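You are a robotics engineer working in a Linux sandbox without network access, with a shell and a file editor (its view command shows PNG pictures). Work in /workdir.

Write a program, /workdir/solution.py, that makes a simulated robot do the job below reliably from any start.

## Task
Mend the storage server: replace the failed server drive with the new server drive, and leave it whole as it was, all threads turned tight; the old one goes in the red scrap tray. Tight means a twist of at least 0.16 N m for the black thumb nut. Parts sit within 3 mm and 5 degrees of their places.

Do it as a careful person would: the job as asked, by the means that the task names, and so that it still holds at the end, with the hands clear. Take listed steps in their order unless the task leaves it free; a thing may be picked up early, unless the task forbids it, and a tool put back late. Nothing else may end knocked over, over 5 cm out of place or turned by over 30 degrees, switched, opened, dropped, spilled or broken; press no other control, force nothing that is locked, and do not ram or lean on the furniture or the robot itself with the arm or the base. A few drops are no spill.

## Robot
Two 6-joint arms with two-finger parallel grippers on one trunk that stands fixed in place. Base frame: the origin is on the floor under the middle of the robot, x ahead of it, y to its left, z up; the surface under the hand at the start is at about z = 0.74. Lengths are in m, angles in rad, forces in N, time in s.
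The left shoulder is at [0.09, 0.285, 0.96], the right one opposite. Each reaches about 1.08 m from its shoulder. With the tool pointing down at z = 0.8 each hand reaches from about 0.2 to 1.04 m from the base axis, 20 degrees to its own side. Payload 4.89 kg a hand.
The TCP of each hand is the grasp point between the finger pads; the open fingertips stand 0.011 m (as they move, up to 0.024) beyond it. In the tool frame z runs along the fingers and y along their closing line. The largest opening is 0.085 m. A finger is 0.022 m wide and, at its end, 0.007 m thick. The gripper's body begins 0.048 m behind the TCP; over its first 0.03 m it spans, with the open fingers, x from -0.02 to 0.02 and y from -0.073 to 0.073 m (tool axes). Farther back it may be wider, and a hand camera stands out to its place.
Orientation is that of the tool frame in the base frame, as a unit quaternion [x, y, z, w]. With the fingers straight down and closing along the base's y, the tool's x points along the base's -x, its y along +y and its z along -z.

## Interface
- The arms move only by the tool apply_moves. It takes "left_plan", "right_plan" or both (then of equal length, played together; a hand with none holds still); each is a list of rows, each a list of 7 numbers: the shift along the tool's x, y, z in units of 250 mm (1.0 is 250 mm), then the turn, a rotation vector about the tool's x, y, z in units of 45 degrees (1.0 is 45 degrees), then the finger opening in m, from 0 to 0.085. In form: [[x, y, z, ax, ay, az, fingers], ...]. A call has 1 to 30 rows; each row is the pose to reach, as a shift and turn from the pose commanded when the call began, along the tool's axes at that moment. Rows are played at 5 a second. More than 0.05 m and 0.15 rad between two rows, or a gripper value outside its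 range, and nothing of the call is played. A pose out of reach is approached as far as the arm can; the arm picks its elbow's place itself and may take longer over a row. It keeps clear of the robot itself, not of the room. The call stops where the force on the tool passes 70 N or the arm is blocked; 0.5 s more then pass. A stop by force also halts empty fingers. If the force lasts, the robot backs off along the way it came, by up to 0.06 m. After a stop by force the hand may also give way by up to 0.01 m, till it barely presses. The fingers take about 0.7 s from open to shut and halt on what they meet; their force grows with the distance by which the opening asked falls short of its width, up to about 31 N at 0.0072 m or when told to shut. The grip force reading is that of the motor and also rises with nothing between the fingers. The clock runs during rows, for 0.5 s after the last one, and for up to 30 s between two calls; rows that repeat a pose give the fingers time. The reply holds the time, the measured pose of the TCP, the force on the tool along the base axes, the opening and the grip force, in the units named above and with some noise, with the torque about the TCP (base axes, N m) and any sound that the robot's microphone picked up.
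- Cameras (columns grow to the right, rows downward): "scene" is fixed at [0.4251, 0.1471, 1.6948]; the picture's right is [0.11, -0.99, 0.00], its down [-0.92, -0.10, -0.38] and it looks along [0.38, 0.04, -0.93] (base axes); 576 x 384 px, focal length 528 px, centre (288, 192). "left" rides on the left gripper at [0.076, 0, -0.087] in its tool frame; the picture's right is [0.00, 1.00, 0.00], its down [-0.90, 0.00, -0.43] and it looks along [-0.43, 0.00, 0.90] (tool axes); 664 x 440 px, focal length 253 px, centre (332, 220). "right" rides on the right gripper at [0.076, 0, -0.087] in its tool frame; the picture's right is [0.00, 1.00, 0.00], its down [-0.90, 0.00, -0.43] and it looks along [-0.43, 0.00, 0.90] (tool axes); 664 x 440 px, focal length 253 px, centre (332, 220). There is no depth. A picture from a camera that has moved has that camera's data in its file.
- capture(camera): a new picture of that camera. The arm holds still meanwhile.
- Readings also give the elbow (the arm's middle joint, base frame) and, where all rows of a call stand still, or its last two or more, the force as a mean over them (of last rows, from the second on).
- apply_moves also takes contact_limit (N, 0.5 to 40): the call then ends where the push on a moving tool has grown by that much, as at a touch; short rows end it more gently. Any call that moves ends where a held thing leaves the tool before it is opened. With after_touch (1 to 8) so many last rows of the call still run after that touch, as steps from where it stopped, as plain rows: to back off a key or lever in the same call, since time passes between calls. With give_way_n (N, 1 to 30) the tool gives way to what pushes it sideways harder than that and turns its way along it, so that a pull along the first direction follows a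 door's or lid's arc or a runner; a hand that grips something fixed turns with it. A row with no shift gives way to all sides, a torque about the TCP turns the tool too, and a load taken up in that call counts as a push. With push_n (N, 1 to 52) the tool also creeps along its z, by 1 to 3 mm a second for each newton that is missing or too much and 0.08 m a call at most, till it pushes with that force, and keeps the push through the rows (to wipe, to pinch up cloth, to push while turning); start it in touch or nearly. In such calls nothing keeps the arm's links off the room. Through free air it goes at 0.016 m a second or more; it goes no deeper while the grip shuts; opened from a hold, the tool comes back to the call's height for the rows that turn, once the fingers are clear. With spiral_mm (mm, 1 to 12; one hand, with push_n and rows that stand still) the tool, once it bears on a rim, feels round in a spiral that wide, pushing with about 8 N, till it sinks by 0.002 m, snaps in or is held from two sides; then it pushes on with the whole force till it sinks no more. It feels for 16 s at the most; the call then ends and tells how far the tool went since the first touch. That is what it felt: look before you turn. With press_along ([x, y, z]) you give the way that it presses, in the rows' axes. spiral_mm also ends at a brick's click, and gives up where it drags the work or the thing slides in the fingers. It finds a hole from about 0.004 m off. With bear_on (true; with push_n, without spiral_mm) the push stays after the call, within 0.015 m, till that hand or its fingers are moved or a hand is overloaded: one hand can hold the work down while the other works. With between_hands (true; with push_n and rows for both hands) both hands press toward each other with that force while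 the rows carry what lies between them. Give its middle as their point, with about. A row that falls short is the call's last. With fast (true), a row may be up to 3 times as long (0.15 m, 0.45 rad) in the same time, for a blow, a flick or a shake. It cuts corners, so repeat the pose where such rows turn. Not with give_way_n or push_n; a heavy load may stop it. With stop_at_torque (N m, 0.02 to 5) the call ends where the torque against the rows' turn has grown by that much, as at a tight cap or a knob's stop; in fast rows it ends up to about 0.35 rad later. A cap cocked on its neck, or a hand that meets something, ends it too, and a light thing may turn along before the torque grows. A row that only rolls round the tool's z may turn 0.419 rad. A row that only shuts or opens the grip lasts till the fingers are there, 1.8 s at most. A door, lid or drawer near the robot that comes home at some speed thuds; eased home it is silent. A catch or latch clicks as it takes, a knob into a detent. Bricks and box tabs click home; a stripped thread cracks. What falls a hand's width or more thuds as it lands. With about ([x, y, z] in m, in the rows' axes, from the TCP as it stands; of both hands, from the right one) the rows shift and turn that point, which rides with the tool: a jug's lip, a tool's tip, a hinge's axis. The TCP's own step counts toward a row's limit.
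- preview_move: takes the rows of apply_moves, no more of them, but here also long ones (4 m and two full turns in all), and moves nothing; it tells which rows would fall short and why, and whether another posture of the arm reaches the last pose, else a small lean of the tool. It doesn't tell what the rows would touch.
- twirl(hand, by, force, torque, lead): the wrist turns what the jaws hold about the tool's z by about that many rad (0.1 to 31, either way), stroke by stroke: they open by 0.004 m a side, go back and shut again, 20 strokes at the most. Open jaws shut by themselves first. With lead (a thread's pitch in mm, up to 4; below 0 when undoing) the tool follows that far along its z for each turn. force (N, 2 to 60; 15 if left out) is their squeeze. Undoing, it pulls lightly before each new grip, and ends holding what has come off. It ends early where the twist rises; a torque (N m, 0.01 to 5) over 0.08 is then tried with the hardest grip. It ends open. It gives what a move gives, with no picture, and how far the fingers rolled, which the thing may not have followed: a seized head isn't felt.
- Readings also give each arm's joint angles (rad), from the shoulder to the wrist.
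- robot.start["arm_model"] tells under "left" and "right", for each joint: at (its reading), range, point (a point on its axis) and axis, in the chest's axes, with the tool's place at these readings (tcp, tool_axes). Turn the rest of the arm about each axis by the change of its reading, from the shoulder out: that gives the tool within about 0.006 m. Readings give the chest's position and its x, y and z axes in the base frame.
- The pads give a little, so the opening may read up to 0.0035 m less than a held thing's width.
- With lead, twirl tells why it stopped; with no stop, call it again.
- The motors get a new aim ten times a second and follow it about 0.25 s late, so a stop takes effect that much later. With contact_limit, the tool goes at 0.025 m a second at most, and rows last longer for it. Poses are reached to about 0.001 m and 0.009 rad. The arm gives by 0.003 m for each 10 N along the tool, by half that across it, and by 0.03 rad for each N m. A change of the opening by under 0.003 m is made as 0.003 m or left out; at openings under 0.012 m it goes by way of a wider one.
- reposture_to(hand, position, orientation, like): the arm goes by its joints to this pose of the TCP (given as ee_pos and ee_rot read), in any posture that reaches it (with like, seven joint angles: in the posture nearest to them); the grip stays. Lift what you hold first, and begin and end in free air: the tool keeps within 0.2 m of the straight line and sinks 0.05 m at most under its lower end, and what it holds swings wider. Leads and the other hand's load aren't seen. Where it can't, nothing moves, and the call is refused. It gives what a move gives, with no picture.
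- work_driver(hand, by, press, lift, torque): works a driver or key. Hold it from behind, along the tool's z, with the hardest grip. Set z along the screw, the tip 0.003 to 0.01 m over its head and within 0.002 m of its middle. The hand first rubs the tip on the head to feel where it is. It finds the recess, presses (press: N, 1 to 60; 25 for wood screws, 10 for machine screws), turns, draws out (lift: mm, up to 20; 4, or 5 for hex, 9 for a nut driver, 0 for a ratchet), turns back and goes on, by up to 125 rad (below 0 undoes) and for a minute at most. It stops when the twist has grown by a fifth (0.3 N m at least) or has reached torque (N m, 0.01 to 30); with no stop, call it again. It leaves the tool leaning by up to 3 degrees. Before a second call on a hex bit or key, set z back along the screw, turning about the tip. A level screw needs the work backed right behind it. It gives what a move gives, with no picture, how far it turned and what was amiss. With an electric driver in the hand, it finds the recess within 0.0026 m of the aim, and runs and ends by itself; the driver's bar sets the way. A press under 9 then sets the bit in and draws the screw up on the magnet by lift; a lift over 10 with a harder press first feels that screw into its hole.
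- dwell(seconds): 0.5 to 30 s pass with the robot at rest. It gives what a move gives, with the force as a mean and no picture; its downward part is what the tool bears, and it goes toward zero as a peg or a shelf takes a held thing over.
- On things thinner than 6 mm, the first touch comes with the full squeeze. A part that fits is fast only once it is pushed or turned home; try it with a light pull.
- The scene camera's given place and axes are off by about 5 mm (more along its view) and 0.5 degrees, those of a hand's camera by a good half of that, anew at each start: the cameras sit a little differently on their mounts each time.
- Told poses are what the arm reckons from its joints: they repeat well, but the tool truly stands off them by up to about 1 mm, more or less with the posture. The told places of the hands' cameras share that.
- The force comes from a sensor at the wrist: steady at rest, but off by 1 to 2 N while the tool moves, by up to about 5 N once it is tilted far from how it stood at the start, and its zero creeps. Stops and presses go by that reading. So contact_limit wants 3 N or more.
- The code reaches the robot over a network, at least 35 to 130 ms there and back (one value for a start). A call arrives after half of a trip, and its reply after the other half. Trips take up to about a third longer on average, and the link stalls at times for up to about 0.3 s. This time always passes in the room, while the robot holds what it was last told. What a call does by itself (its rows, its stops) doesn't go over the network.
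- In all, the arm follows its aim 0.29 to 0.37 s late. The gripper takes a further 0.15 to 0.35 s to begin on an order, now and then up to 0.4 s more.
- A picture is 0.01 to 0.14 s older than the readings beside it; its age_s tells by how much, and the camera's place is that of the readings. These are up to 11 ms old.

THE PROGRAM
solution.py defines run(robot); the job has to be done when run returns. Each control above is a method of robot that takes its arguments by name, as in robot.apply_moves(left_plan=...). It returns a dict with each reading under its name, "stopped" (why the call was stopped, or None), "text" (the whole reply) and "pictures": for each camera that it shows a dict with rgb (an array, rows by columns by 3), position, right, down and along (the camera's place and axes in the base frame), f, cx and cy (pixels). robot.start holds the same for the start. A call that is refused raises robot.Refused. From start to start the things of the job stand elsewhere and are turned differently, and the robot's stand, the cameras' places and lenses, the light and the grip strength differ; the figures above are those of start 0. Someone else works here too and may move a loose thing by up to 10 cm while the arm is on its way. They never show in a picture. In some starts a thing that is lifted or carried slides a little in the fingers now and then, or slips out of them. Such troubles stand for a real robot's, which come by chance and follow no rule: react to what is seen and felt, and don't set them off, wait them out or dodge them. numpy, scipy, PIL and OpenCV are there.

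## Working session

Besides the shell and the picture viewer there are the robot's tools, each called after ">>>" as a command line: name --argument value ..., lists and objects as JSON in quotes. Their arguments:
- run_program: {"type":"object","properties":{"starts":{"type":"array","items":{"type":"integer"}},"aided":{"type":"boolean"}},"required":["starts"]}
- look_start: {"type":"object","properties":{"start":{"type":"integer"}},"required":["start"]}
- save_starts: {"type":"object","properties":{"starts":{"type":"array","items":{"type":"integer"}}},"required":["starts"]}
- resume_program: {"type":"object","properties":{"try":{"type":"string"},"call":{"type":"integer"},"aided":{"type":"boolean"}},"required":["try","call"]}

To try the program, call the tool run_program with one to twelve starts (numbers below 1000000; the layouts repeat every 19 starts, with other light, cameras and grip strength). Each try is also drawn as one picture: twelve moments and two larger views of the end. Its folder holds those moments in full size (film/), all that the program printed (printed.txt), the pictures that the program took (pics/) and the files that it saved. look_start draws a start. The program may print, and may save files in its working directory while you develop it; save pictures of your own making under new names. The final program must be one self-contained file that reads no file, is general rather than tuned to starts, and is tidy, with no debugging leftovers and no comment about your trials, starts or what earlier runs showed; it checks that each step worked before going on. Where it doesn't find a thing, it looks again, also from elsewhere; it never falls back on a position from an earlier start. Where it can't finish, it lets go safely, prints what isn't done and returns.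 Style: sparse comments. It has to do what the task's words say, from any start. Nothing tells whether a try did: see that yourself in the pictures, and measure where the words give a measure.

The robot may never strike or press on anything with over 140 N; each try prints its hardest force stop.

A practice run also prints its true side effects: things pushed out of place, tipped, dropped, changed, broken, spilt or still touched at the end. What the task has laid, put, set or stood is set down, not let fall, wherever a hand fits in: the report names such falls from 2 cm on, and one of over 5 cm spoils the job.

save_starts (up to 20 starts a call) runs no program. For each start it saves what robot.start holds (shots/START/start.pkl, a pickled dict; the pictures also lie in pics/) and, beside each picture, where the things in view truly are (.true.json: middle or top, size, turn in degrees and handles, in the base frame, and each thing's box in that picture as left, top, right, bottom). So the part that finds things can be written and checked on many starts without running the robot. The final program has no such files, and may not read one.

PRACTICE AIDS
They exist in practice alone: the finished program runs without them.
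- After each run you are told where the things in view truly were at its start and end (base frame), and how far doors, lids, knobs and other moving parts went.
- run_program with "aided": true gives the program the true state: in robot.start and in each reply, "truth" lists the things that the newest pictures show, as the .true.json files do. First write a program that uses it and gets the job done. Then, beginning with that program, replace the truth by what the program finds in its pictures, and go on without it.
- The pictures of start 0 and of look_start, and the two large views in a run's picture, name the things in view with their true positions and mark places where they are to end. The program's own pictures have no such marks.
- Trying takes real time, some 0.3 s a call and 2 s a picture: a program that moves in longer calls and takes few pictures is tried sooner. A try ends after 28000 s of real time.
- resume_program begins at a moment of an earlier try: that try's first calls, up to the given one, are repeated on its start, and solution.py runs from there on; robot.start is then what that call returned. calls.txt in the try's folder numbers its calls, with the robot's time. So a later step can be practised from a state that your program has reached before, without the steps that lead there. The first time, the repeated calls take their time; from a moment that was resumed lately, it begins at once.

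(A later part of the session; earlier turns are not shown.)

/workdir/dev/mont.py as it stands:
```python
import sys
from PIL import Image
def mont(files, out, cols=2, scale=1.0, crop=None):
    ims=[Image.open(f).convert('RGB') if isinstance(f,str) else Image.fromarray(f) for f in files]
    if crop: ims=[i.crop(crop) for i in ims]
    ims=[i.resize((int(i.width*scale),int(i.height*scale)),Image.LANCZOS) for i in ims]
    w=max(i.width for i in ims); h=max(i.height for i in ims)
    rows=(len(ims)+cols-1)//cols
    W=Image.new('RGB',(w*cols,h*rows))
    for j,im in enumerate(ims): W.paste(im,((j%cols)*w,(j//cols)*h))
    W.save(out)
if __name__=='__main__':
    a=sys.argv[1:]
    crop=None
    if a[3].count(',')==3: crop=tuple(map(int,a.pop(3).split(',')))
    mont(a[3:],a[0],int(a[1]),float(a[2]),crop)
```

View /workdir/tmp/a.png

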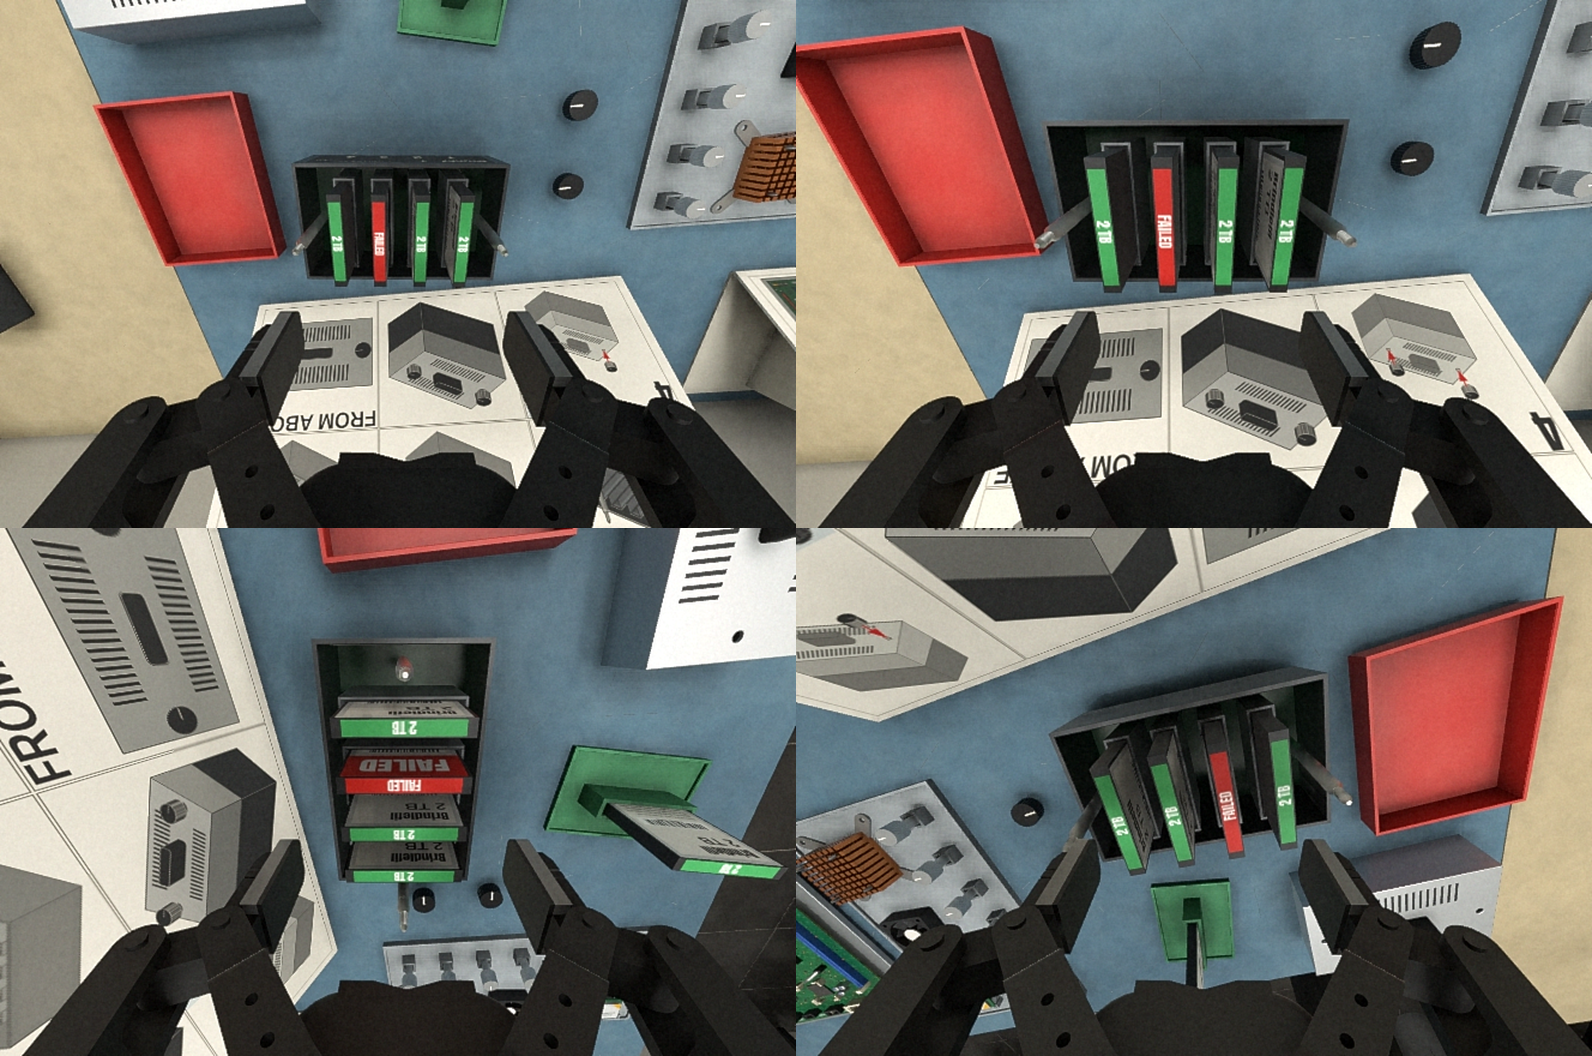

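```bash
cd /workdir; cat > dev/lib1.py <<'EOF'
import numpy as np, pickle
from scipy.spatial.transform import Rotation as Rot

def down(yaw, lean=0.0):
    """Tool pointing down; yaw 0 closes along base y with the camera toward the robot; lean>0 lowers the camera."""
    return (Rot.from_euler('z', yaw) * Rot.from_euler('y', np.pi - lean)).as_matrix()

def wrap(a): return (a + np.pi) % (2 * np.pi) - np.pi

class Arm:
    def __init__(s, robot, hand):
        s.robot, s.hand = robot, hand
        s.take(robot.start if hand + '_ee_pos' in robot.start else robot.dwell(seconds=0.5))
        s.grip = 0.0 if s.r[hand + '_grip_force'] > 5 else min(0.085, s.w)
    def take(s, r):
        s.r = r
        s.p = np.array(r[s.hand + '_ee_pos'], float)
        s.R = Rot.from_quat(r[s.hand + '_ee_rot']).as_matrix()
        s.f = np.array(r[s.hand + '_contact_force'], float)
        s.w = r[s.hand + '_gripper_width']
        s.q = r[s.hand + '_joint angles']
        az = s.q[0] * (1 if s.hand == 'right' else -1)
        s.yaw = az + wrap(np.arctan2(-s.R[0, 1], s.R[1, 1]) - az)
        s.lean = np.arctan2(-s.R[2, 0], -s.R[2, 2])
        return r
    def play(s, rows, **kw):
        rows = [[float(v) for v in r] for r in rows]
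        return s.take(s.robot.apply_moves(**{s.hand + '_plan': rows}, **kw))
    def go(s, p, yaw=None, lean=None, step=0.04, hold=0, **kw):
        yaw = s.yaw if yaw is None else yaw
        lean = s.lean if lean is None else lean
        p = np.asarray(p, float)
        while True:
            n = max(1, int(np.ceil(max(np.linalg.norm(p - s.p) / step, np.hypot(yaw - s.yaw, lean - s.lean) / 0.135))))
            rows = []
            for k in range(1, min(n, 20) + 1):
                t = k / n
                R = down(s.yaw + t * (yaw - s.yaw), s.lean + t * (lean - s.lean))
                rows.append(list(s.R.T @ (p - s.p) * t / 0.25) + list(Rot.from_matrix(s.R.T @ R).as_rotvec() / (np.pi / 4)) + [s.grip])
            r = s.play(rows + [rows[-1]] * hold, **kw)
            if n <= 20 or r['stopped']:
                return r
    def jaws(s, w, n=2):
        s.grip = w
        return s.play([[0, 0, 0, 0, 0, 0, w]] * n)
    def look(s):
        r = s.robot.capture(camera=s.hand); s.cap = r
        return r['pictures'][s.hand]
    def show(s, tag=''):
        r = s.r
        print(tag, 't', r['time'], 'p', s.p, 'yl %.3f %.3f' % (s.yaw, s.lean), 'F', s.f, 'T', r[s.hand + '_wrist_torque'], 'w', s.w, 'g', r[s.hand + '_grip_force'])
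        extra = [l[:110] for l in r['text'].split('\n') if not l.startswith(('left', 'right', 'chest', 'time'))]
        if extra: print('    ', extra)
    def truth(s, *names):
        for t in s.cap.get('truth', []):
            if any(n in t['name'] for n in names): print('      ', t['name'], t.get('centre'), t.get('yaw'), t.get('tilt'), t.get('foot_top_z'))

def things(r, name):
    return [t for t in r.get('truth', []) if t['name'] == name]
np.set_printoptions(precision=4, suppress=True)
EOF
cat > dev/e4.py <<'EOF'
def run(robot):
    L = Arm(robot, 'left')
    c = np.array([0.828, 0.116]); yaw = np.radians(-5)
    f = [0.8268, 0.1012]
    L.grip = 0.085
    L.go([*f, 0.93], yaw + np.pi / 2, 0)
    L.go([*f, 0.88], yaw + np.pi / 2, 0)
    L.go([*f, 0.846], yaw + np.pi / 2, 0, contact_limit=8); L.show('at'); L.look()
    L.jaws(0.0); L.show('held')
    for k in range(14):
        L.go(L.p + [0, 0, 0.0015], hold=2); L.show('pull')
        if k % 4 == 3: L.look(); L.truth('storage', 'failed')
    L.go([*f, 0.97], step=0.01); L.show('out'); L.look(); L.truth('storage', 'failed')
EOF
cat dev/lib1.py dev/e4.py > solution.py
```

```text
(no output)
```

>>> resume_program --try "006_start0" --call 50 --aided true

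```text
start 0: the program ran to its end; ended at 483 s after 24 calls; force stops 0; side effects: ss failed is still touched; picture: runs/007_start0/film.png
truly, at the start (base frame, m): storage server middle [0.828, 0.116, 0.804], turned -95.0 degrees; server hood middle [0.828, 0.116, 0.844], turned -95.0 degrees; server drive middle [0.632, 0.178, 0.794], turned -101.0 degrees; black thumb nut middle [0.834, 0.186, 0.867], turned -95.0 degrees; black thumb nut middle [0.822, 0.047, 0.867], turned -95.0 degrees; red scrap tray top [0.79, -0.073, 0.744], turned -90.0 degrees; tall thumb nut middle [0.708, 0.383, 0.763], turned 90.0 degrees; tall thumb nut middle [0.753, 0.383, 0.763], turned 90.0 degrees; blue heat sink middle [0.662, 0.413, 0.752], turned -82.0 degrees; gold heat sink middle [0.654, 0.487, 0.756], turned -94.0 degrees; socket frame middle [0.594, 0.407, 0.751], turned -90.0 degrees; processor middle [0.592, 0.489, 0.755], turned 0.0 degrees; cooler fan middle [0.72, 0.479, 0.751], turned -95.0 degrees; cooler tray middle [0.71, 0.443, 0.748], turned -90.0 degrees; tall thumb nut middle [0.798, 0.383, 0.763], turned 90.0 degrees; tall thumb nut middle [0.843, 0.383, 0.763], turned 90.0 degrees
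truly, at the end (base frame, m): storage server middle [0.828, 0.116, 0.804], turned -95.0 degrees; server hood middle [0.62, -0.02, 0.774], turned -90.0 degrees; server drive middle [0.832, 0.161, 0.8], turned -95.0 degrees; server drive middle [0.829, 0.131, 0.8], turned -95.0 degrees; server drive middle [0.632, 0.178, 0.794], turned -101.0 degrees; server drive middle [0.824, 0.071, 0.8], turned -95.0 degrees; black thumb nut middle [0.75, 0.281, 0.749], turned -91.0 degrees; black thumb nut middle [0.819, 0.281, 0.749], turned -88.0 degrees; failed server drive middle [0.828, 0.102, 0.924], turned -95.0 degrees; red scrap tray top [0.79, -0.073, 0.744], turned -90.0 degrees; server leaflet middle [1.027, 0.15, 0.873], turned -89.0 degrees; red scrap tray middle [0.79, -0.073, 0.754], turned -90.0 degrees; drive holder middle [0.632, 0.178, 0.757], turned -101.0 degrees; tall thumb nut middle [0.843, 0.383, 0.763], turned 90.0 degrees; tall thumb nut middle [0.798, 0.383, 0.763], turned 90.0 degrees; tall thumb nut middle [0.753, 0.383, 0.763], turned 90.0 degrees
truly, parts that move: brown carton left bottom flap turns from 90 (shut) to 0 (open) degrees: 0 at the start, 0 to 0 on the way, 0 at the end
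at t 458.6 p [0.8268 0.1009 0.8465] yl 1.487 -0.003 F [-0.3 -0.1  0.7] T [0.03, -0.03, 0.01] w 0.0853 g 0.0
held t 461.1 p [0.8267 0.1009 0.8467] yl 1.487 -0.006 F [0.2 0.1 0.4] T [0.01, 0.04, 0.02] w 0.0698 g 30.1
pull t 462.4 p [0.8267 0.1009 0.8467] yl 1.487 -0.006 F [ 0.4  0.2 -2.1] T [-0.01, 0.04, 0.02] w 0.0698 g 30.9
pull t 463.6 p [0.8267 0.1009 0.8468] yl 1.487 -0.006 F [ 0.  -0.1 -5.2] T [0.03, 0.02, 0.02] w 0.0698 g 30.6
pull t 464.9 p [0.8271 0.101  0.8508] yl 1.487 -0.004 F [ 0.4  0.  -1.2] T [0.02, 0.08, 0.0] w 0.0698 g 30.1
     ['heard: pop']
pull t 466.3 p [0.8269 0.101  0.8514] yl 1.487 -0.006 F [ 0.2 -0.4 -1.8] T [0.07, 0.06, 0.01] w 0.0698 g 30.6
       storage server [0.828, 0.116, 0.804] -95.0 0 [0.74, 0.868]
       failed server drive [0.827, 0.101, 0.805] -95.0 0 [0.755, 0.855]
pull t 467.7 p [0.8269 0.101  0.8531] yl 1.487 -0.006 F [ 0.  -0.4 -1.1] T [0.08, 0.01, 0.0] w 0.0698 g 30.4
pull t 469.0 p [0.8269 0.1012 0.8546] yl 1.487 -0.006 F [-0.1 -0.3 -1.8] T [0.04, -0.01, -0.01] w 0.0698 g 30.4
pull t 470.3 p [0.8269 0.101  0.8566] yl 1.487 -0.006 F [-0.1 -0.2 -1.1] T [0.04, 0.01, -0.02] w 0.0698 g 30.2
pull t 471.6 p [0.8268 0.1008 0.8581] yl 1.487 -0.006 F [-0.1  0.1 -1.2] T [-0.02, 0.0, -0.01] w 0.0698 g 30.5
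       storage server [0.828, 0.116, 0.804] -95.0 0 [0.74, 0.868]
       failed server drive [0.827, 0.101, 0.811] -95.0 0 [0.761, 0.861]
pull t 473.0 p [0.8267 0.1009 0.8591] yl 1.487 -0.006 F [-0.2  0.3 -0.9] T [-0.03, -0.02, -0.02] w 0.0698 g 30.9
pull t 474.3 p [0.8271 0.1007 0.8606] yl 1.487 -0.006 F [ 0.   0.6 -1.7] T [-0.07, 0.0, -0.02] w 0.0698 g 30.7
pull t 475.6 p [0.827  0.1007 0.8623] yl 1.487 -0.006 F [-0.1  0.3 -1.4] T [-0.03, 0.0, -0.02] w 0.0698 g 30.8
pull t 476.9 p [0.827  0.1009 0.8639] yl 1.487 -0.006 F [ 0.1  0.3 -1.1] T [-0.03, 0.03, -0.03] w 0.0698 g 30.9
       storage server [0.828, 0.116, 0.804] -95.0 0 [0.74, 0.868]
       failed server drive [0.827, 0.101, 0.817] -95.0 0 [0.767, 0.867]
pull t 478.3 p [0.827  0.101  0.8657] yl 1.487 -0.006 F [ 0.4  0.4 -1.7] T [-0.04, 0.06, -0.02] w 0.0698 g 30.8
pull t 479.6 p [0.8269 0.1008 0.8666] yl 1.487 -0.006 F [-0.2  0.2 -1.5] T [-0.03, 0.0, -0.02] w 0.0698 g 30.0
out t 482.5 p [0.8281 0.1009 0.9703] yl 1.487 0.002 F [-0.2 -0.6 -1.6] T [0.07, -0.03, -0.01] w 0.0698 g 30.6
       storage server [0.828, 0.116, 0.804] -95.0 0 [0.74, 0.868]
       failed server drive [0.828, 0.102, 0.924] -95.0 1 [0.873, 0.974]
```

```bash
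cd /workdir; R=$(ls -d runs/* | tail -1); echo $R; cat $R/printed.txt | cut -c1-200 | head -24; ls $R/pics/*left.png | wc -l
```

```text
runs/007_start0
at t 458.6 p [0.8268 0.1009 0.8465] yl 1.487 -0.003 F [-0.3 -0.1  0.7] T [0.03, -0.03, 0.01] w 0.0853 g 0.0
held t 461.1 p [0.8267 0.1009 0.8467] yl 1.487 -0.006 F [0.2 0.1 0.4] T [0.01, 0.04, 0.02] w 0.0698 g 30.1
pull t 462.4 p [0.8267 0.1009 0.8467] yl 1.487 -0.006 F [ 0.4  0.2 -2.1] T [-0.01, 0.04, 0.02] w 0.0698 g 30.9
pull t 463.6 p [0.8267 0.1009 0.8468] yl 1.487 -0.006 F [ 0.  -0.1 -5.2] T [0.03, 0.02, 0.02] w 0.0698 g 30.6
pull t 464.9 p [0.8271 0.101  0.8508] yl 1.487 -0.004 F [ 0.4  0.  -1.2] T [0.02, 0.08, 0.0] w 0.0698 g 30.1
     ['heard: pop']
pull t 466.3 p [0.8269 0.101  0.8514] yl 1.487 -0.006 F [ 0.2 -0.4 -1.8] T [0.07, 0.06, 0.01] w 0.0698 g 30.6
       storage server [0.828, 0.116, 0.804] -95.0 0 [0.74, 0.868]
       failed server drive [0.827, 0.101, 0.805] -95.0 0 [0.755, 0.855]
pull t 467.7 p [0.8269 0.101  0.8531] yl 1.487 -0.006 F [ 0.  -0.4 -1.1] T [0.08, 0.01, 0.0] w 0.0698 g 30.4
pull t 469.0 p [0.8269 0.1012 0.8546] yl 1.487 -0.006 F [-0.1 -0.3 -1.8] T [0.04, -0.01, -0.01] w 0.0698 g 30.4
pull t 470.3 p [0.8269 0.101  0.8566] yl 1.487 -0.006 F [-0.1 -0.2 -1.1] T [0.04, 0.01, -0.02] w 0.0698 g 30.2
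pull t 471.6 p [0.8268 0.1008 0.8581] yl 1.487 -0.006 F [-0.1  0.1 -1.2] T [-0.02, 0.0, -0.01] w 0.0698 g 30.5
       storage server [0.828, 0.116, 0.804] -95.0 0 [0.74, 0.868]
       failed server drive [0.827, 0.101, 0.811] -95.0 0 [0.761, 0.861]
pull t 473.0 p [0.8267 0.1009 0.8591] yl 1.487 -0.006 F [-0.2  0.3 -0.9] T [-0.03, -0.02, -0.02] w 0.0698 g 30.9
pull t 474.3 p [0.8271 0.1007 0.8606] yl 1.487 -0.006 F [ 0.   0.6 -1.7] T [-0.07, 0.0, -0.02] w 0.0698 g 30.7
pull t 475.6 p [0.827  0.1007 0.8623] yl 1.487 -0.006 F [-0.1  0.3 -1.4] T [-0.03, 0.0, -0.02] w 0.0698 g 30.8
pull t 476.9 p [0.827  0.1009 0.8639] yl 1.487 -0.006 F [ 0.1  0.3 -1.1] T [-0.03, 0.03, -0.03] w 0.0698 g 30.9
       storage server [0.828, 0.116, 0.804] -95.0 0 [0.74, 0.868]
       failed server drive [0.827, 0.101, 0.817] -95.0 0 [0.767, 0.867]
pull t 478.3 p [0.827  0.101  0.8657] yl 1.487 -0.006 F [ 0.4  0.4 -1.7] T [-0.04, 0.06, -0.02] w 0.0698 g 30.8
pull t 479.6 p [0.8269 0.1008 0.8666] yl 1.487 -0.006 F [-0.2  0.2 -1.5] T [-0.03, 0.0, -0.02] w 0.0698 g 30.0
out t 482.5 p [0.8281 0.1009 0.9703] yl 1.487 0.002 F [-0.2 -0.6 -1.6] T [0.07, -0.03, -0.01] w 0.0698 g 30.6
6
```

```bash
cd /workdir; cat > dev/e4.py <<'EOF'
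def run(robot):
    L = Arm(robot, 'left')
    c = np.array([0.828, 0.116]); yaw = np.radians(-5)
    f = [0.8268, 0.1012]
    L.grip = 0.085
    L.go([*f, 0.93], yaw + np.pi / 2, 0)
    L.go([*f, 0.88], yaw + np.pi / 2, 0)
    L.go([*f, 0.846], yaw + np.pi / 2, 0, contact_limit=8)
    L.jaws(0.0)
    L.go([*f, 0.856], step=0.001); L.show('pull')
    L.go([*f, 0.97], step=0.02); L.show('out')
    # lay flat: tool tilted so that the camera is on the upper side, drive pointing along -x' direction
    T = np.array([0.79, -0.073])
    th = np.radians(45); ly = np.pi - 0.7
    L.go([*T, 0.97], np.pi - 0.7, 0)
    ly = L.yaw
    u = -np.array([np.cos(ly), np.sin(ly), 0])
    print(u)
    ly = np.pi / 2 + 0.5
    L.go([0.75, -0.05, 0.95], 0.0, 0); L.show('a')
    ly = np.pi / 2
    u = -np.array([np.cos(ly), np.sin(ly), 0])
    tip = np.array([*T, 0.744]) + 0.04 * u
    arm = 0.096
    def at(a, dz=0): return tip - u * arm * np.cos(a) + [0, 0, arm * np.sin(a) + 0.005 * np.cos(a) + dz]
    L.go(at(th, 0.12), ly, 0); L.go(at(th, 0.10), ly, -th); L.show('tilted'); L.look(); L.truth('failed')
    robot.capture(camera='scene')
EOF
cat > dev/e4.py <<'EOF'
def run(robot):
    L = Arm(robot, 'left')
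    c = np.array([0.828, 0.116]); yaw = np.radians(-5)
    f = [0.8268, 0.1012]
    L.grip = 0.085
    L.go([*f, 0.93], yaw + np.pi / 2, 0)
    L.go([*f, 0.88], yaw + np.pi / 2, 0)
    L.go([*f, 0.846], yaw + np.pi / 2, 0, contact_limit=8)
    L.jaws(0.0)
    L.go([*f, 0.856], step=0.001); L.show('pull')
    L.go([*f, 0.97], step=0.02); L.show('out'); L.look()
    T = np.array([0.79, -0.073])
    th = np.radians(50); ly = np.pi - 0.01
    u = -np.array([np.cos(ly), np.sin(ly), 0])
    tip = np.array([*T, 0.744]) + 0.054 * u
    arm = 0.096
    def at(a, dz=0): return tip - u * arm * np.cos(a) + [0, 0, arm * np.sin(a) + 0.005 * np.cos(a) + dz]
    ly = -np.pi + 0.01
    L.go([0.70, -0.04, 0.98], 0, 0)
    L.go([0.70, -0.04, 0.98], ly, 0); L.show('turned')
    L.go(at(th, 0.12), ly, -(np.pi / 2 - th)); L.show('tilted'); L.look(); L.truth('failed')
    L.go(at(th, 0.01)); L.go(at(th, -0.01), contact_limit=4); L.show('touch')
    for a in np.radians([40, 30, 20, 10, 5, 2]):
        L.go(at(a), step=0.005); L.show('pivot'); L.look(); L.truth('failed', 'red')
    robot.capture(camera='scene')
    L.jaws(0.085); L.show('open')
    L.go(L.p + [-0.0, 0, 0.15]); L.look(); L.truth('failed', 'red')
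    L.go([0.65, 0.1, 0.98], -2, 0)
    L.go([c[0] + 0.03, c[1], 0.92], yaw, 0); L.look()
    L.go([f[0] + 0.05, f[1], 0.89], yaw, 0); L.look()
EOF
cat dev/lib1.py dev/e4.py > solution.py
```

```text
(no output)
```

>>> resume_program --try "006_start0" --call 50 --aided true

```text
start 0: the program ran to its end; ended at 501 s after 35 calls; force stops 0; side effects: none; picture: runs/008_start0/film.png
truly, at the start (base frame, m): storage server middle [0.828, 0.116, 0.804], turned -95.0 degrees; server hood middle [0.828, 0.116, 0.844], turned -95.0 degrees; server drive middle [0.632, 0.178, 0.794], turned -101.0 degrees; black thumb nut middle [0.834, 0.186, 0.867], turned -95.0 degrees; black thumb nut middle [0.822, 0.047, 0.867], turned -95.0 degrees; red scrap tray top [0.79, -0.073, 0.744], turned -90.0 degrees; tall thumb nut middle [0.708, 0.383, 0.763], turned 90.0 degrees; tall thumb nut middle [0.753, 0.383, 0.763], turned 90.0 degrees; blue heat sink middle [0.662, 0.413, 0.752], turned -82.0 degrees; gold heat sink middle [0.654, 0.487, 0.756], turned -94.0 degrees; socket frame middle [0.594, 0.407, 0.751], turned -90.0 degrees; processor middle [0.592, 0.489, 0.755], turned 0.0 degrees; cooler fan middle [0.72, 0.479, 0.751], turned -95.0 degrees; cooler tray middle [0.71, 0.443, 0.748], turned -90.0 degrees; tall thumb nut middle [0.798, 0.383, 0.763], turned 90.0 degrees; tall thumb nut middle [0.843, 0.383, 0.763], turned 90.0 degrees
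truly, at the end (base frame, m): storage server middle [0.828, 0.116, 0.804], turned -95.0 degrees; server hood middle [0.62, -0.02, 0.774], turned -90.0 degrees; server drive middle [0.832, 0.161, 0.8], turned -95.0 degrees; server drive middle [0.829, 0.131, 0.8], turned -95.0 degrees; server drive middle [0.632, 0.178, 0.794], turned -101.0 degrees; server drive middle [0.824, 0.071, 0.8], turned -95.0 degrees; black thumb nut middle [0.75, 0.281, 0.749], turned -91.0 degrees; black thumb nut middle [0.819, 0.281, 0.749], turned -88.0 degrees; failed server drive middle [0.788, -0.072, 0.749], turned 173.0 degrees; red scrap tray top [0.792, -0.073, 0.744], turned -90.0 degrees; server leaflet middle [1.027, 0.15, 0.873], turned -89.0 degrees; red scrap tray middle [0.792, -0.073, 0.754], turned -90.0 degrees; drive holder middle [0.632, 0.178, 0.757], turned -101.0 degrees; tall thumb nut middle [0.843, 0.383, 0.763], turned 90.0 degrees; mouse box middle [0.608, -0.459, 0.758], turned 3.0 degrees; charger box middle [0.608, -0.364, 0.757], turned -2.0 degrees
 476.8 p [ 0.7824 -0.0732  0.9407] yl -3.129 -0.702 F [ 0.1  1.5 -1.2] T [-0.12, 0.05, -0.12] w 0.0698 g 29.4
       failed server drive [0.812, -0.073, 0.905] 1.0 40 [0.863, 0.947]
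touch t 479.7 p [ 0.7825 -0.0726  0.8202] yl -3.130 -0.700 F [ 0.8  1.8 -1.4] T [-0.14, 0.1, -0.15] w 0.0698 g 30.8
     ['stopped in row 1 (left hand): the force on the tool changed by as much as was asked; the commanded pose now li']
pivot t 481.2 p [ 0.7703 -0.0727  0.8118] yl -3.128 -0.713 F [1.5 2.3 2.6] T [-0.22, -0.13, -0.16] w 0.0698 g 30.6
       failed server drive [0.803, -0.072, 0.78] 1.0 49 [0.743, 0.816]
       red scrap tray None -90.0 None None
       red scrap tray [0.791, -0.073, 0.754] -90.0 0 [0.74, 0.768]
pivot t 482.8 p [ 0.7599 -0.0727  0.7968] yl -3.128 -0.713 F [0.4 1.6 2.9] T [-0.18, -0.16, -0.14] w 0.0698 g 30.6
       failed server drive [0.797, -0.072, 0.771] 1.0 62 [0.743, 0.799]
       red scrap tray None -90.0 None None
       red scrap tray [0.792, -0.073, 0.754] -90.0 0 [0.74, 0.768]
pivot t 484.4 p [ 0.7536 -0.0727  0.7807] yl -3.130 -0.713 F [0.7 1.6 2.8] T [-0.16, -0.13, -0.14] w 0.0698 g 30.8
       failed server drive [0.793, -0.072, 0.762] 1.0 74 [0.744, 0.781]
       red scrap tray None -90.0 None None
       red scrap tray [0.793, -0.073, 0.754] -90.0 0 [0.74, 0.768]
pivot t 486.0 p [ 0.75   -0.0727  0.7653] yl -3.128 -0.715 F [1.8 1.4 2.1] T [-0.01, -0.24, -0.17] w 0.0698 g 30.9
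       failed server drive [0.79, -0.072, 0.753] 1.0 85 [0.744, 0.763]
       red scrap tray None -90.0 None None
       red scrap tray [0.793, -0.073, 0.754] -90.0 0 [0.74, 0.768]
pivot t 487.2 p [ 0.7493 -0.0728  0.7636] yl -3.129 -0.718 F [ 4.6  3.3 12.5] T [-0.2, -0.19, -0.21] w 0.0698 g 30.7
       failed server drive [0.79, -0.072, 0.752] -3.0 86 [0.744, 0.761]
       red scrap tray None -90.0 None None
       red scrap tray [0.793, -0.073, 0.754] -90.0 0 [0.74, 0.768]
pivot t 488.6 p [ 0.749  -0.0728  0.7634] yl -3.129 -0.730 F [ 6.2  3.5 30.8] T [0.04, -0.1, -0.23] w 0.0698 g 30.5
       failed server drive [0.79, -0.072, 0.753] -3.0 87 [0.745, 0.761]
       red scrap tray None -90.0 None None
       red scrap tray [0.793, -0.073, 0.754] -90.0 0 [0.74, 0.768]
open t 491.4 p [ 0.7485 -0.0727  0.7637] yl -3.129 -0.730 F [ 0.7  1.9 -0.8] T [-0.14, 0.02, -0.16] w 0.0853 g 0.1
       failed server drive [0.788, -0.072, 0.749] 173.0 90 [0.744, 0.753]
       red scrap tray None -90.0 None None
       red scrap tray [0.792, -0.073, 0.754] -90.0 0 [0.74, 0.768]
```

```bash
cd /workdir; R=$(ls -d runs/* | tail -1); echo $R; ls $R/pics/*.png | wc -l; python3 dev/mont.py tmp/a.png 2 1.2 $(ls $R/pics/*left.png | sed -n '2p') $(ls $R/pics/*scene.png | tail -1) $(ls $R/pics/*left.png | tail -4)
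```

```text
runs/008_start0
13
```

View /workdir/tmp/a.png

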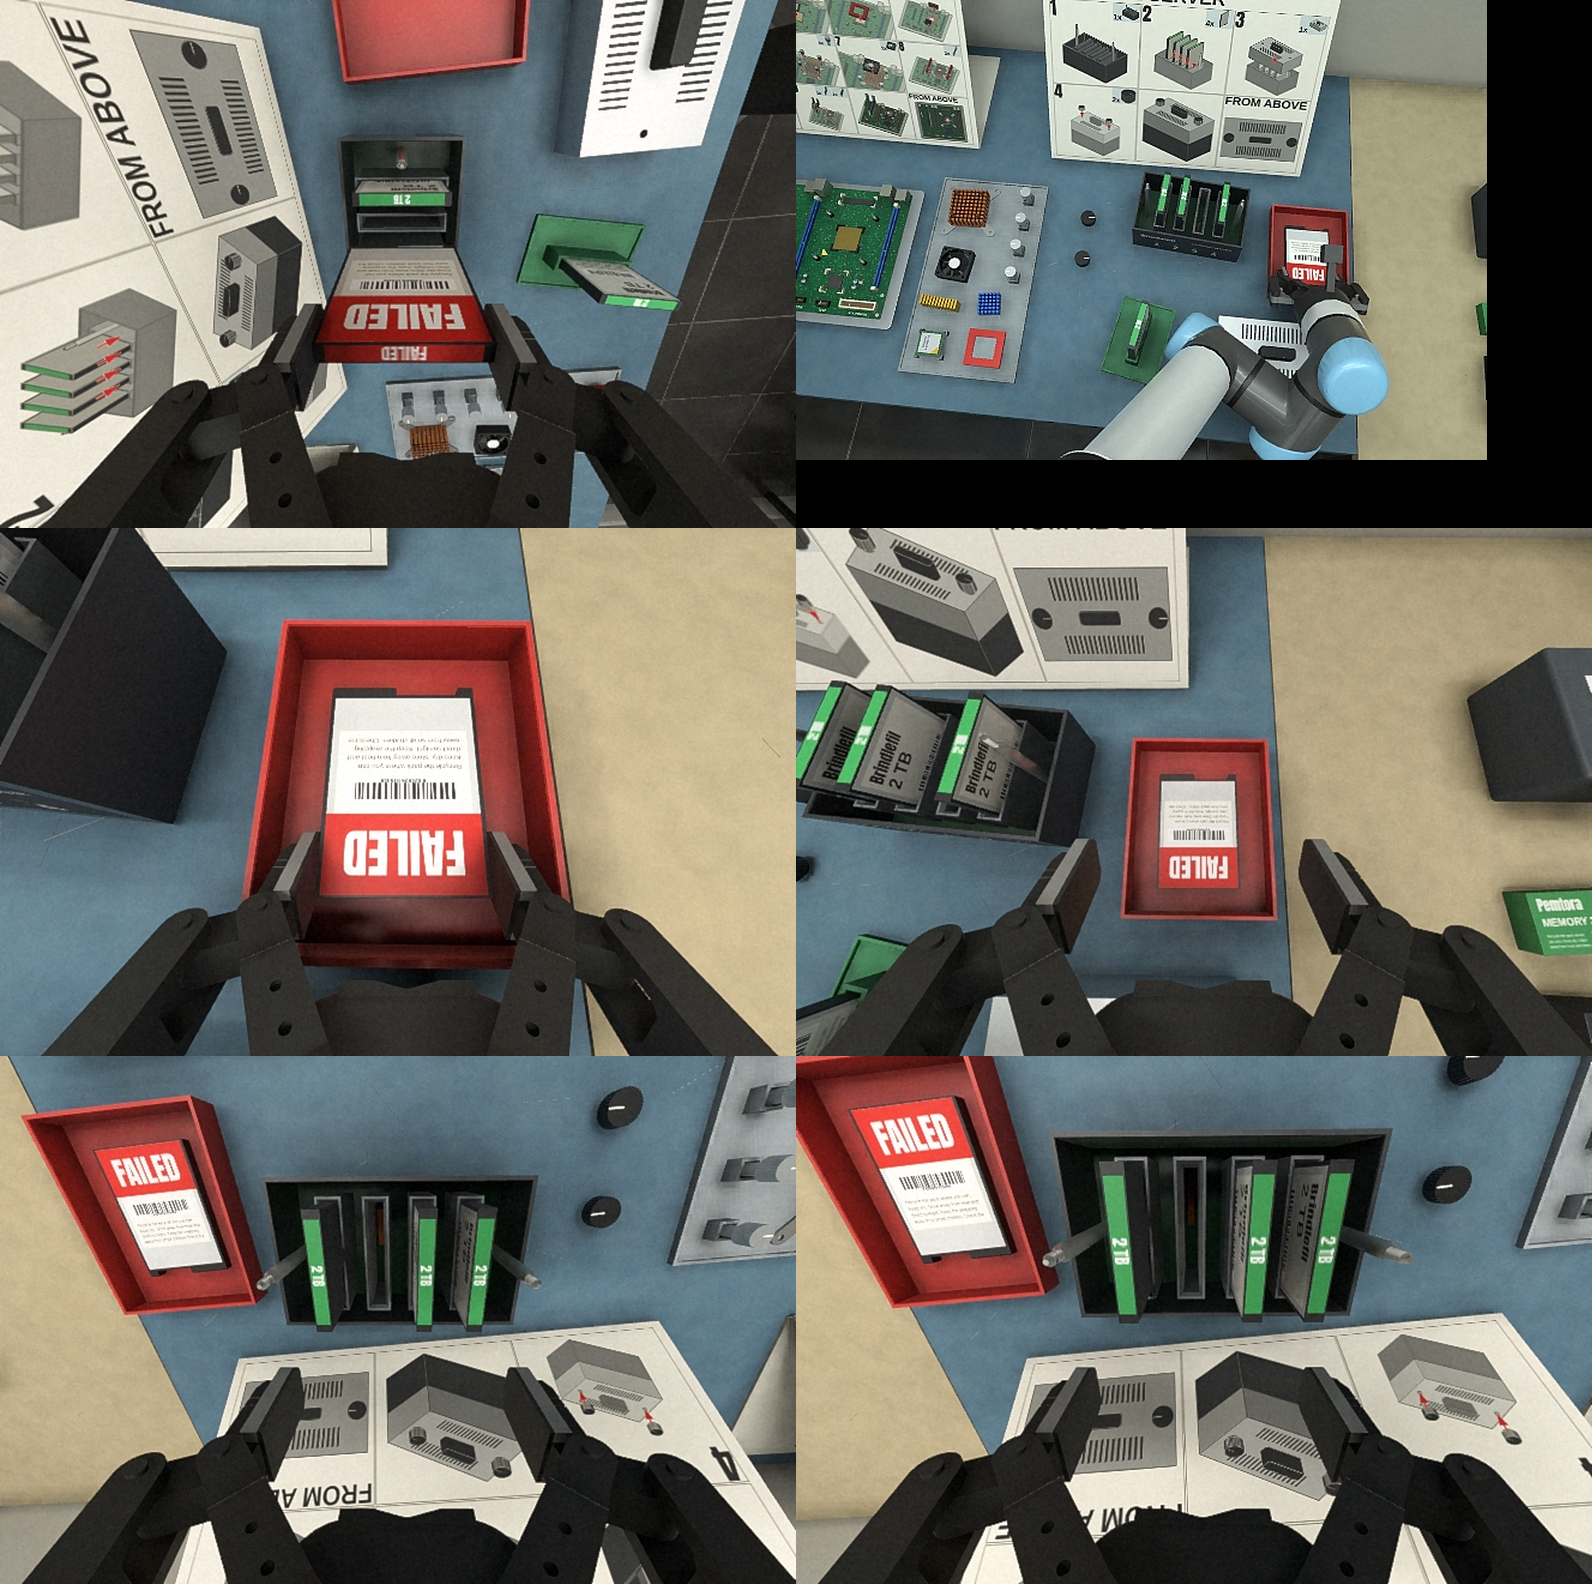

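```bash
cd /workdir; python3 - <<'EOF'
s=open('dev/e4.py').read()
s=s[:s.index("    for a in np.radians([40")]
s=s.replace("; L.look(); L.truth('failed')","").replace("; L.look()","").replace("; L.show('pull')","").replace("; L.show('out')","").replace("; L.show('turned')","").replace("; L.show('tilted')","").replace("; L.show('touch')","")
s+='''    for a in np.radians([40, 25, 11]):
        L.go(at(a), step=0.005)
    L.jaws(0.085)
    L.go(L.p + [-0.0, 0, 0.15])
    L.go([0.65, 0.1, 0.98], -2, 0)
    d = [0.632, 0.178]; dy = np.radians(-11); ln = np.radians(15)
    L.grip = 0.03
    L.go([*d, 0.90], dy, ln); L.go([*d, 0.88]); L.look()
    L.go([*d, 0.846], contact_limit=6); L.jaws(0); L.show('drive'); L.look()
    L.go([*d, 0.90], step=0.01); L.show('up'); L.go([*d, 0.98]); L.look(); L.truth('server drive')
    L.go([*f, 0.98], yaw, ln); L.go([*f, 0.93], yaw, ln); L.look(); L.truth('server drive')
    L.go([f[0], f[1] + 0.006, 0.93], yaw, ln)
    L.go([f[0], f[1] + 0.006, 0.86], yaw, ln, contact_limit=4); L.show('rim')
    L.go([f[0], f[1] + 0.006, L.p[2] + 0.005], yaw, ln); L.go([*f, L.p[2]], yaw, ln); L.look()
    L.go([*f, 0.83], yaw, ln, contact_limit=4); L.show('in'); L.look(); L.truth('server drive')
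    for k in range(8):
        L.go(L.p - [0, 0, 0.0015], hold=2); L.show('push')
        if L.f[2] > 25: break
    L.look(); L.truth('server drive')
    L.jaws(0.02); L.show('open'); L.go([*f, 0.96]); L.look(); L.truth('server drive')
    h = [0.62, -0.02]
    L.grip = 0.04
    L.go([*h, 0.96], np.pi / 2, 0); L.go([*h, 0.85]); L.look(); L.go([*h, 0.815], contact_limit=6); L.jaws(0); L.look()
    L.go([*h, 0.96]); L.go([*c, 0.96], yaw + np.pi / 2); L.go([*c, 0.91], yaw + np.pi / 2); L.look(); L.truth('hood')
    L.go([*c, 0.87], yaw + np.pi / 2, contact_limit=5); L.show('hood'); L.look(); L.truth('hood')
    L.jaws(0.04); L.go([*c, 0.93]); L.look(); L.truth('hood')
    for n, spot in zip([(0.834, 0.1857), (0.8219, 0.0463)], [(0.75, 0.281), (0.819, 0.281)]):
        L.grip = 0.04
        L.go([*spot, 0.93], 0, 0); L.go([*spot, 0.79]); L.look(); L.go([*spot, 0.767], contact_limit=5); L.jaws(0); L.show('nut')
        L.go([*spot, 0.93]); L.go([*n, 0.93]); L.go([*n, 0.90]); L.look()
        L.go([*n, 0.88], contact_limit=4); L.show('on'); L.look(); L.truth('black')
        break
    for k in range(4):
        L.take(robot.twirl(hand='left', by=31 if k else 3, force=30, lead=0.8, torque=0.22)); L.show('twirl'); print(L.r['text'][-400:])
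        L.look(); L.truth('black')
        if L.r['stopped']: break
'''
open('dev/e5.py','w').write(s)
EOF
cat dev/lib1.py dev/e5.py > solution.py
```

```text
(no output)
```

>>> resume_program --try "006_start0" --call 50 --aided true

```text
start 0: the program ran to its end; ended at 731 s after 83 calls; force stops 0; side effects: none; picture: runs/009_start0/film.png
truly, at the start (base frame, m): storage server middle [0.828, 0.116, 0.804], turned -95.0 degrees; server hood middle [0.828, 0.116, 0.844], turned -95.0 degrees; server drive middle [0.632, 0.178, 0.794], turned -101.0 degrees; black thumb nut middle [0.834, 0.186, 0.867], turned -95.0 degrees; black thumb nut middle [0.822, 0.047, 0.867], turned -95.0 degrees; red scrap tray top [0.79, -0.073, 0.744], turned -90.0 degrees; tall thumb nut middle [0.708, 0.383, 0.763], turned 90.0 degrees; tall thumb nut middle [0.753, 0.383, 0.763], turned 90.0 degrees; blue heat sink middle [0.662, 0.413, 0.752], turned -82.0 degrees; gold heat sink middle [0.654, 0.487, 0.756], turned -94.0 degrees; socket frame middle [0.594, 0.407, 0.751], turned -90.0 degrees; processor middle [0.592, 0.489, 0.755], turned 0.0 degrees; cooler fan middle [0.72, 0.479, 0.751], turned -95.0 degrees; cooler tray middle [0.71, 0.443, 0.748], turned -90.0 degrees; tall thumb nut middle [0.798, 0.383, 0.763], turned 90.0 degrees; tall thumb nut middle [0.843, 0.383, 0.763], turned 90.0 degrees
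truly, at the end (base frame, m): storage server middle [0.828, 0.116, 0.804], turned -95.0 degrees; server hood middle [0.828, 0.116, 0.844], turned -95.0 degrees; black thumb nut middle [0.834, 0.186, 0.867], turned -105.0 degrees; black thumb nut middle [0.819, 0.281, 0.749], turned -88.0 degrees; failed server drive middle [0.789, -0.072, 0.749], turned 172.0 degrees; red scrap tray top [0.791, -0.073, 0.744], turned -90.0 degrees; server leaflet middle [1.027, 0.15, 0.873], turned -89.0 degrees; tall thumb nut middle [0.843, 0.383, 0.763], turned 90.0 degrees; tall thumb nut middle [0.798, 0.383, 0.763], turned 90.0 degrees; tall thumb nut middle [0.753, 0.383, 0.763], turned 90.0 degrees; drive holder middle [0.631, 0.178, 0.757], turned -101.0 degrees; tall thumb nut middle [0.708, 0.383, 0.763], turned 90.0 degrees; red scrap tray middle [0.791, -0.073, 0.754], turned -90.0 degrees; blue heat sink middle [0.662, 0.413, 0.752], turned -82.0 degrees; cooler tray middle [0.71, 0.443, 0.748], turned -90.0 degrees; socket frame middle [0.594, 0.407, 0.751], turned -90.0 degrees
truly, parts that move: brown carton left bottom flap turns from 90 (shut) to 0 (open) degrees: 0 at the start, 0 to 0 on the way, 0 at the end
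351, -0.3, 0.0, 1.932, 1.632, 1.571, -0.351]
right_elbow: [-0.056, -0.3701, 1.3659]
chest position: [-0.0001, -0.0001, 0.9601]
chest axes: [[1.0, 0.0, 0.0], [0.0, 1.0, 0.0], [0.0, 0.0, 1.0]]
fingers rolled: 3.002
strokes: 3
       black thumb nut [0.834, 0.186, 0.871] 97.0 0 [0.862, 0.88]
       black thumb nut [0.819, 0.281, 0.749] -88.0 0 [0.74, 0.758]
twirl t 643.1 p [0.834  0.1858 0.8859] yl -2.830 -0.013 F [-0.1  0.8 -0.1] T [-0.09, 0.0, -0.02] w 0.0356 g 0.1
     ['fingers rolled: 17.628', 'strokes: 7']
ce: [-1.1, -1.1, 0.6]
right_mean force: [-0.91, -0.95, 0.37]
right_wrist_torque: [0.16, -0.16, -0.01]
right_gripper_width: 0.0853
right_grip_force: 0.0
right_joint angles: [-0.351, -0.3, 0.0, 1.932, 1.632, 1.571, -0.351]
right_elbow: [-0.056, -0.3701, 1.3659]
chest position: [-0.0001, -0.0001, 0.9601]
chest axes: [[1.0, 0.0, 0.0], [0.0, 1.0, 0.0], [0.0, 0.0, 1.0]]
fingers rolled: 17.628
strokes: 7
       black thumb nut [0.834, 0.186, 0.869] 168.0 0 [0.86, 0.878]
       black thumb nut [0.819, 0.281, 0.749] -88.0 0 [0.74, 0.758]
twirl t 706.6 p [0.8335 0.1859 0.8838] yl -2.843 -0.013 F [-0.2  0.2  0.3] T [-0.03, -0.04, 0.01] w 0.0356 g 0.1
     ['fingers rolled: 15.708', 'strokes: 6']
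ce: [-1.0, -0.6, 0.0]
right_mean force: [-0.9, -0.81, -0.08]
right_wrist_torque: [0.09, -0.14, -0.01]
right_gripper_width: 0.0853
right_grip_force: 0.0
right_joint angles: [-0.351, -0.3, 0.0, 1.932, 1.632, 1.571, -0.351]
right_elbow: [-0.056, -0.3701, 1.3659]
chest position: [-0.0001, -0.0001, 0.9601]
chest axes: [[1.0, 0.0, 0.0], [0.0, 1.0, 0.0], [0.0, 0.0, 1.0]]
fingers rolled: 15.708
strokes: 6
       black thumb nut [0.834, 0.186, 0.867] -14.0 0 [0.858, 0.876]
       black thumb nut [0.819, 0.281, 0.749] -88.0 0 [0.74, 0.758]
twirl t 730.5 p [0.8336 0.186  0.8833] yl -1.554 0.000 F [ 0.   0.4 -0.2] T [-0.06, 0.0, 0.0] w 0.0364 g 0.0
     ['fingers rolled: 1.414', 'strokes: 3', 'stopped: the twist at the wrist rose to the torque asked for']

right_wrist_torque: [0.11, -0.12, -0.01]
right_gripper_width: 0.0853
right_grip_force: 0.1
right_joint angles: [-0.351, -0.3, 0.0, 1.932, 1.632, 1.571, -0.351]
right_elbow: [-0.056, -0.3701, 1.3659]
chest position: [-0.0001, -0.0001, 0.9601]
chest axes: [[1.0, 0.0, 0.0], [0.0, 1.0, 0.0], [0.0, 0.0, 1.0]]
fingers rolled: 1.414
strokes: 3
stopped: the twist at the wrist rose to the torque asked for
       black thumb nut [0.834, 0.186, 0.867] -105.0 0 [0.858, 0.876]
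       black thumb nut [0.819, 0.281, 0.749] -88.0 0 [0.74, 0.758]
```

```bash
cd /workdir; R=$(ls -d runs/* | tail -1); echo $R; grep -v "^right_\|^chest\|^left" $R/printed.txt | grep -v "server drive \[0.8[23][24], 0.\(16\|07\)1\|0.829, 0.131" | cut -c1-180 | head -50
```

```text
runs/009_start0
drive t 498.7 p [0.6325 0.1785 0.8462] yl -0.192 0.258 F [-0.5  0.8  0. ] T [-0.12, -0.06, -0.02] w 0.0097 g 31.1
up t 500.7 p [0.6319 0.178  0.8992] yl -0.192 0.258 F [ 0.   0.5 -2.2] T [-0.05, -0.03, -0.03] w 0.0097 g 31.0
       server drive [0.631, 0.178, 0.928] -101.0 0 [0.878, 0.978]
       failed server drive [0.789, -0.072, 0.749] 172.0 90 [0.744, 0.753]
       server drive [0.825, 0.102, 0.877] -95.0 0 [0.827, 0.927]
       failed server drive [0.789, -0.072, 0.749] 172.0 90 [0.744, 0.753]
rim t 508.0 p [0.8268 0.1078 0.9101] yl -0.087 0.261 F [-0.2  1.  -0.3] T [-0.07, -0.07, -0.01] w 0.0097 g 30.9
     ['stopped in row 1 (left hand): the force on the tool changed by as much as was asked; the commanded pose now li']
in t 513.4 p [0.8275 0.1013 0.852 ] yl -0.087 0.259 F [ 0.1 -0.7 -3.1] T [0.02, -0.04, 0.0] w 0.0097 g 31.0
     ['heard: snap', 'stopped in row 3 (left hand): the force on the tool changed by as much as was asked; the commanded pose now li']
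       server drive [0.827, 0.101, 0.8] -95.0 0 [0.75, 0.85]
       failed server drive [0.789, -0.072, 0.749] 172.0 90 [0.744, 0.753]
push t 514.9 p [0.8274 0.1013 0.852 ] yl -0.087 0.259 F [ 2.1 -0.3 -1.5] T [0.02, 0.01, -0.01] w 0.0097 g 30.1
push t 516.2 p [0.8274 0.1013 0.852 ] yl -0.087 0.259 F [2.2 0.2 2.5] T [0.01, 0.1, -0.01] w 0.0097 g 30.4
push t 517.5 p [0.8274 0.1013 0.852 ] yl -0.087 0.261 F [1.9 0.4 4.3] T [0.0, 0.12, -0.02] w 0.0097 g 31.0
push t 518.8 p [0.8274 0.1013 0.852 ] yl -0.087 0.261 F [1.2 0.8 5.8] T [-0.02, 0.07, -0.01] w 0.0097 g 30.9
push t 520.1 p [0.8274 0.1012 0.852 ] yl -0.086 0.261 F [0.1 1.1 9. ] T [-0.15, 0.07, 0.0] w 0.0097 g 31.1
push t 521.4 p [0.8274 0.1012 0.852 ] yl -0.086 0.263 F [ 0.1  1.  10.9] T [-0.03, 0.14, -0.02] w 0.0097 g 30.7
push t 522.7 p [0.8273 0.1012 0.852 ] yl -0.087 0.265 F [-0.5  1.2 14.4] T [-0.03, 0.12, -0.02] w 0.0097 g 30.6
push t 524.0 p [0.8273 0.1012 0.8519] yl -0.087 0.267 F [-0.8  1.6 16.1] T [-0.07, 0.1, -0.02] w 0.0097 g 30.6
       server drive [0.827, 0.101, 0.8] -95.0 0 [0.75, 0.85]
       failed server drive [0.789, -0.072, 0.749] 172.0 90 [0.744, 0.753]
open t 526.0 p [0.8273 0.1013 0.852 ] yl -0.087 0.267 F [-0.3  0.5  0.3] T [-0.05, -0.02, 0.0] w 0.0194 g 0.0
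       server drive [0.827, 0.101, 0.8] -95.0 0 [0.75, 0.85]
       failed server drive [0.789, -0.072, 0.749] 172.0 90 [0.744, 0.753]
       server hood [0.828, 0.115, 0.867] -95.0 0 [0.833, 0.902]
hood t 542.8 p [0.8283 0.1163 0.886 ] yl 1.482 -0.003 F [-0.3  0.1 -1.4] T [0.0, -0.05, 0.01] w 0.0158 g 30.3
     ['stopped in row 1 (left hand): the force on the tool changed by as much as was asked; the commanded pose now li']
       server hood [0.828, 0.116, 0.844] -95.0 0 [0.81, 0.878]
       server hood [0.828, 0.116, 0.844] -95.0 0 [0.81, 0.878]
nut t 553.3 p [0.7504 0.2809 0.7667] yl 0.006 0.002 F [-0.2 -0.4  0.5] T [0.06, -0.01, 0.03] w 0.0241 g 30.4
on t 560.7 p [0.8344 0.186  0.8892] yl 0.006 0.002 F [ 0.5  0.2 -0.1] T [-0.01, -0.09, 0.02] w 0.0241 g 30.9
     ['stopped in row 1 (left hand): the force on the tool changed by as much as was asked; the commanded pose now li']
       black thumb nut [0.834, 0.186, 0.872] -91.0 0 [0.863, 0.881]
       black thumb nut [0.819, 0.281, 0.749] -88.0 0 [0.74, 0.758]
twirl t 577.8 p [0.8337 0.1862 0.8887] yl -0.907 -0.000 F [ 0.1  0.3 -0.2] T [-0.03, 0.02, 0.01] w 0.0356 g 0.0
     ['fingers rolled: 3.002', 'strokes: 3']
rce: [-0.6, -0.1, 0.1]
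fingers rolled: 3.002
strokes: 3
       black thumb nut [0.834, 0.186, 0.871] 97.0 0 [0.862, 0.88]
       black thumb nut [0.819, 0.281, 0.749] -88.0 0 [0.74, 0.758]
twirl t 643.1 p [0.834  0.1858 0.8859] yl -2.830 -0.013 F [-0.1  0.8 -0.1] T [-0.09, 0.0, -0.02] w 0.0356 g 0.1
     ['fingers rolled: 17.628', 'strokes: 7']
ce: [-1.1, -1.1, 0.6]
fingers rolled: 17.628
strokes: 7
       black thumb nut [0.834, 0.186, 0.869] 168.0 0 [0.86, 0.878]
       black thumb nut [0.819, 0.281, 0.749] -88.0 0 [0.74, 0.758]
twirl t 706.6 p [0.8335 0.1859 0.8838] yl -2.843 -0.013 F [-0.2  0.2  0.3] T [-0.03, -0.04, 0.01] w 0.0356 g 0.1
```

```bash
cd /workdir; ls runs dev; R=runs/009_start0; ls $R/pics/*left.png | xargs -n1 basename | tr '\n' ' '; F=($(ls $R/pics/*left.png)); python3 dev/mont.py tmp/a.png 3 1.25 132,40,532,400 ${F[2]} ${F[3]} ${F[5]} ${F[10]} ${F[11]} ${F[14]}
```

```text
dev:
e1.py
e2.py
e3.py
e4.py
e5.py
lib0.py
lib1.py
mont.py

runs:
002_start3
003_start0
004_start0
005_start0
006_start0
007_start0
008_start0
009_start0
061_left.png 083_left.png 086_left.png 089_left.png 093_left.png 098_left.png 100_left.png 109_left.png 112_left.png 116_left.png 119_left.png 123_left.png 125_left.png 128_left.png 131_left.png 137_left.png 140_left.png 142_left.png 145_left.png 148_left.png 150_left.png 
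```

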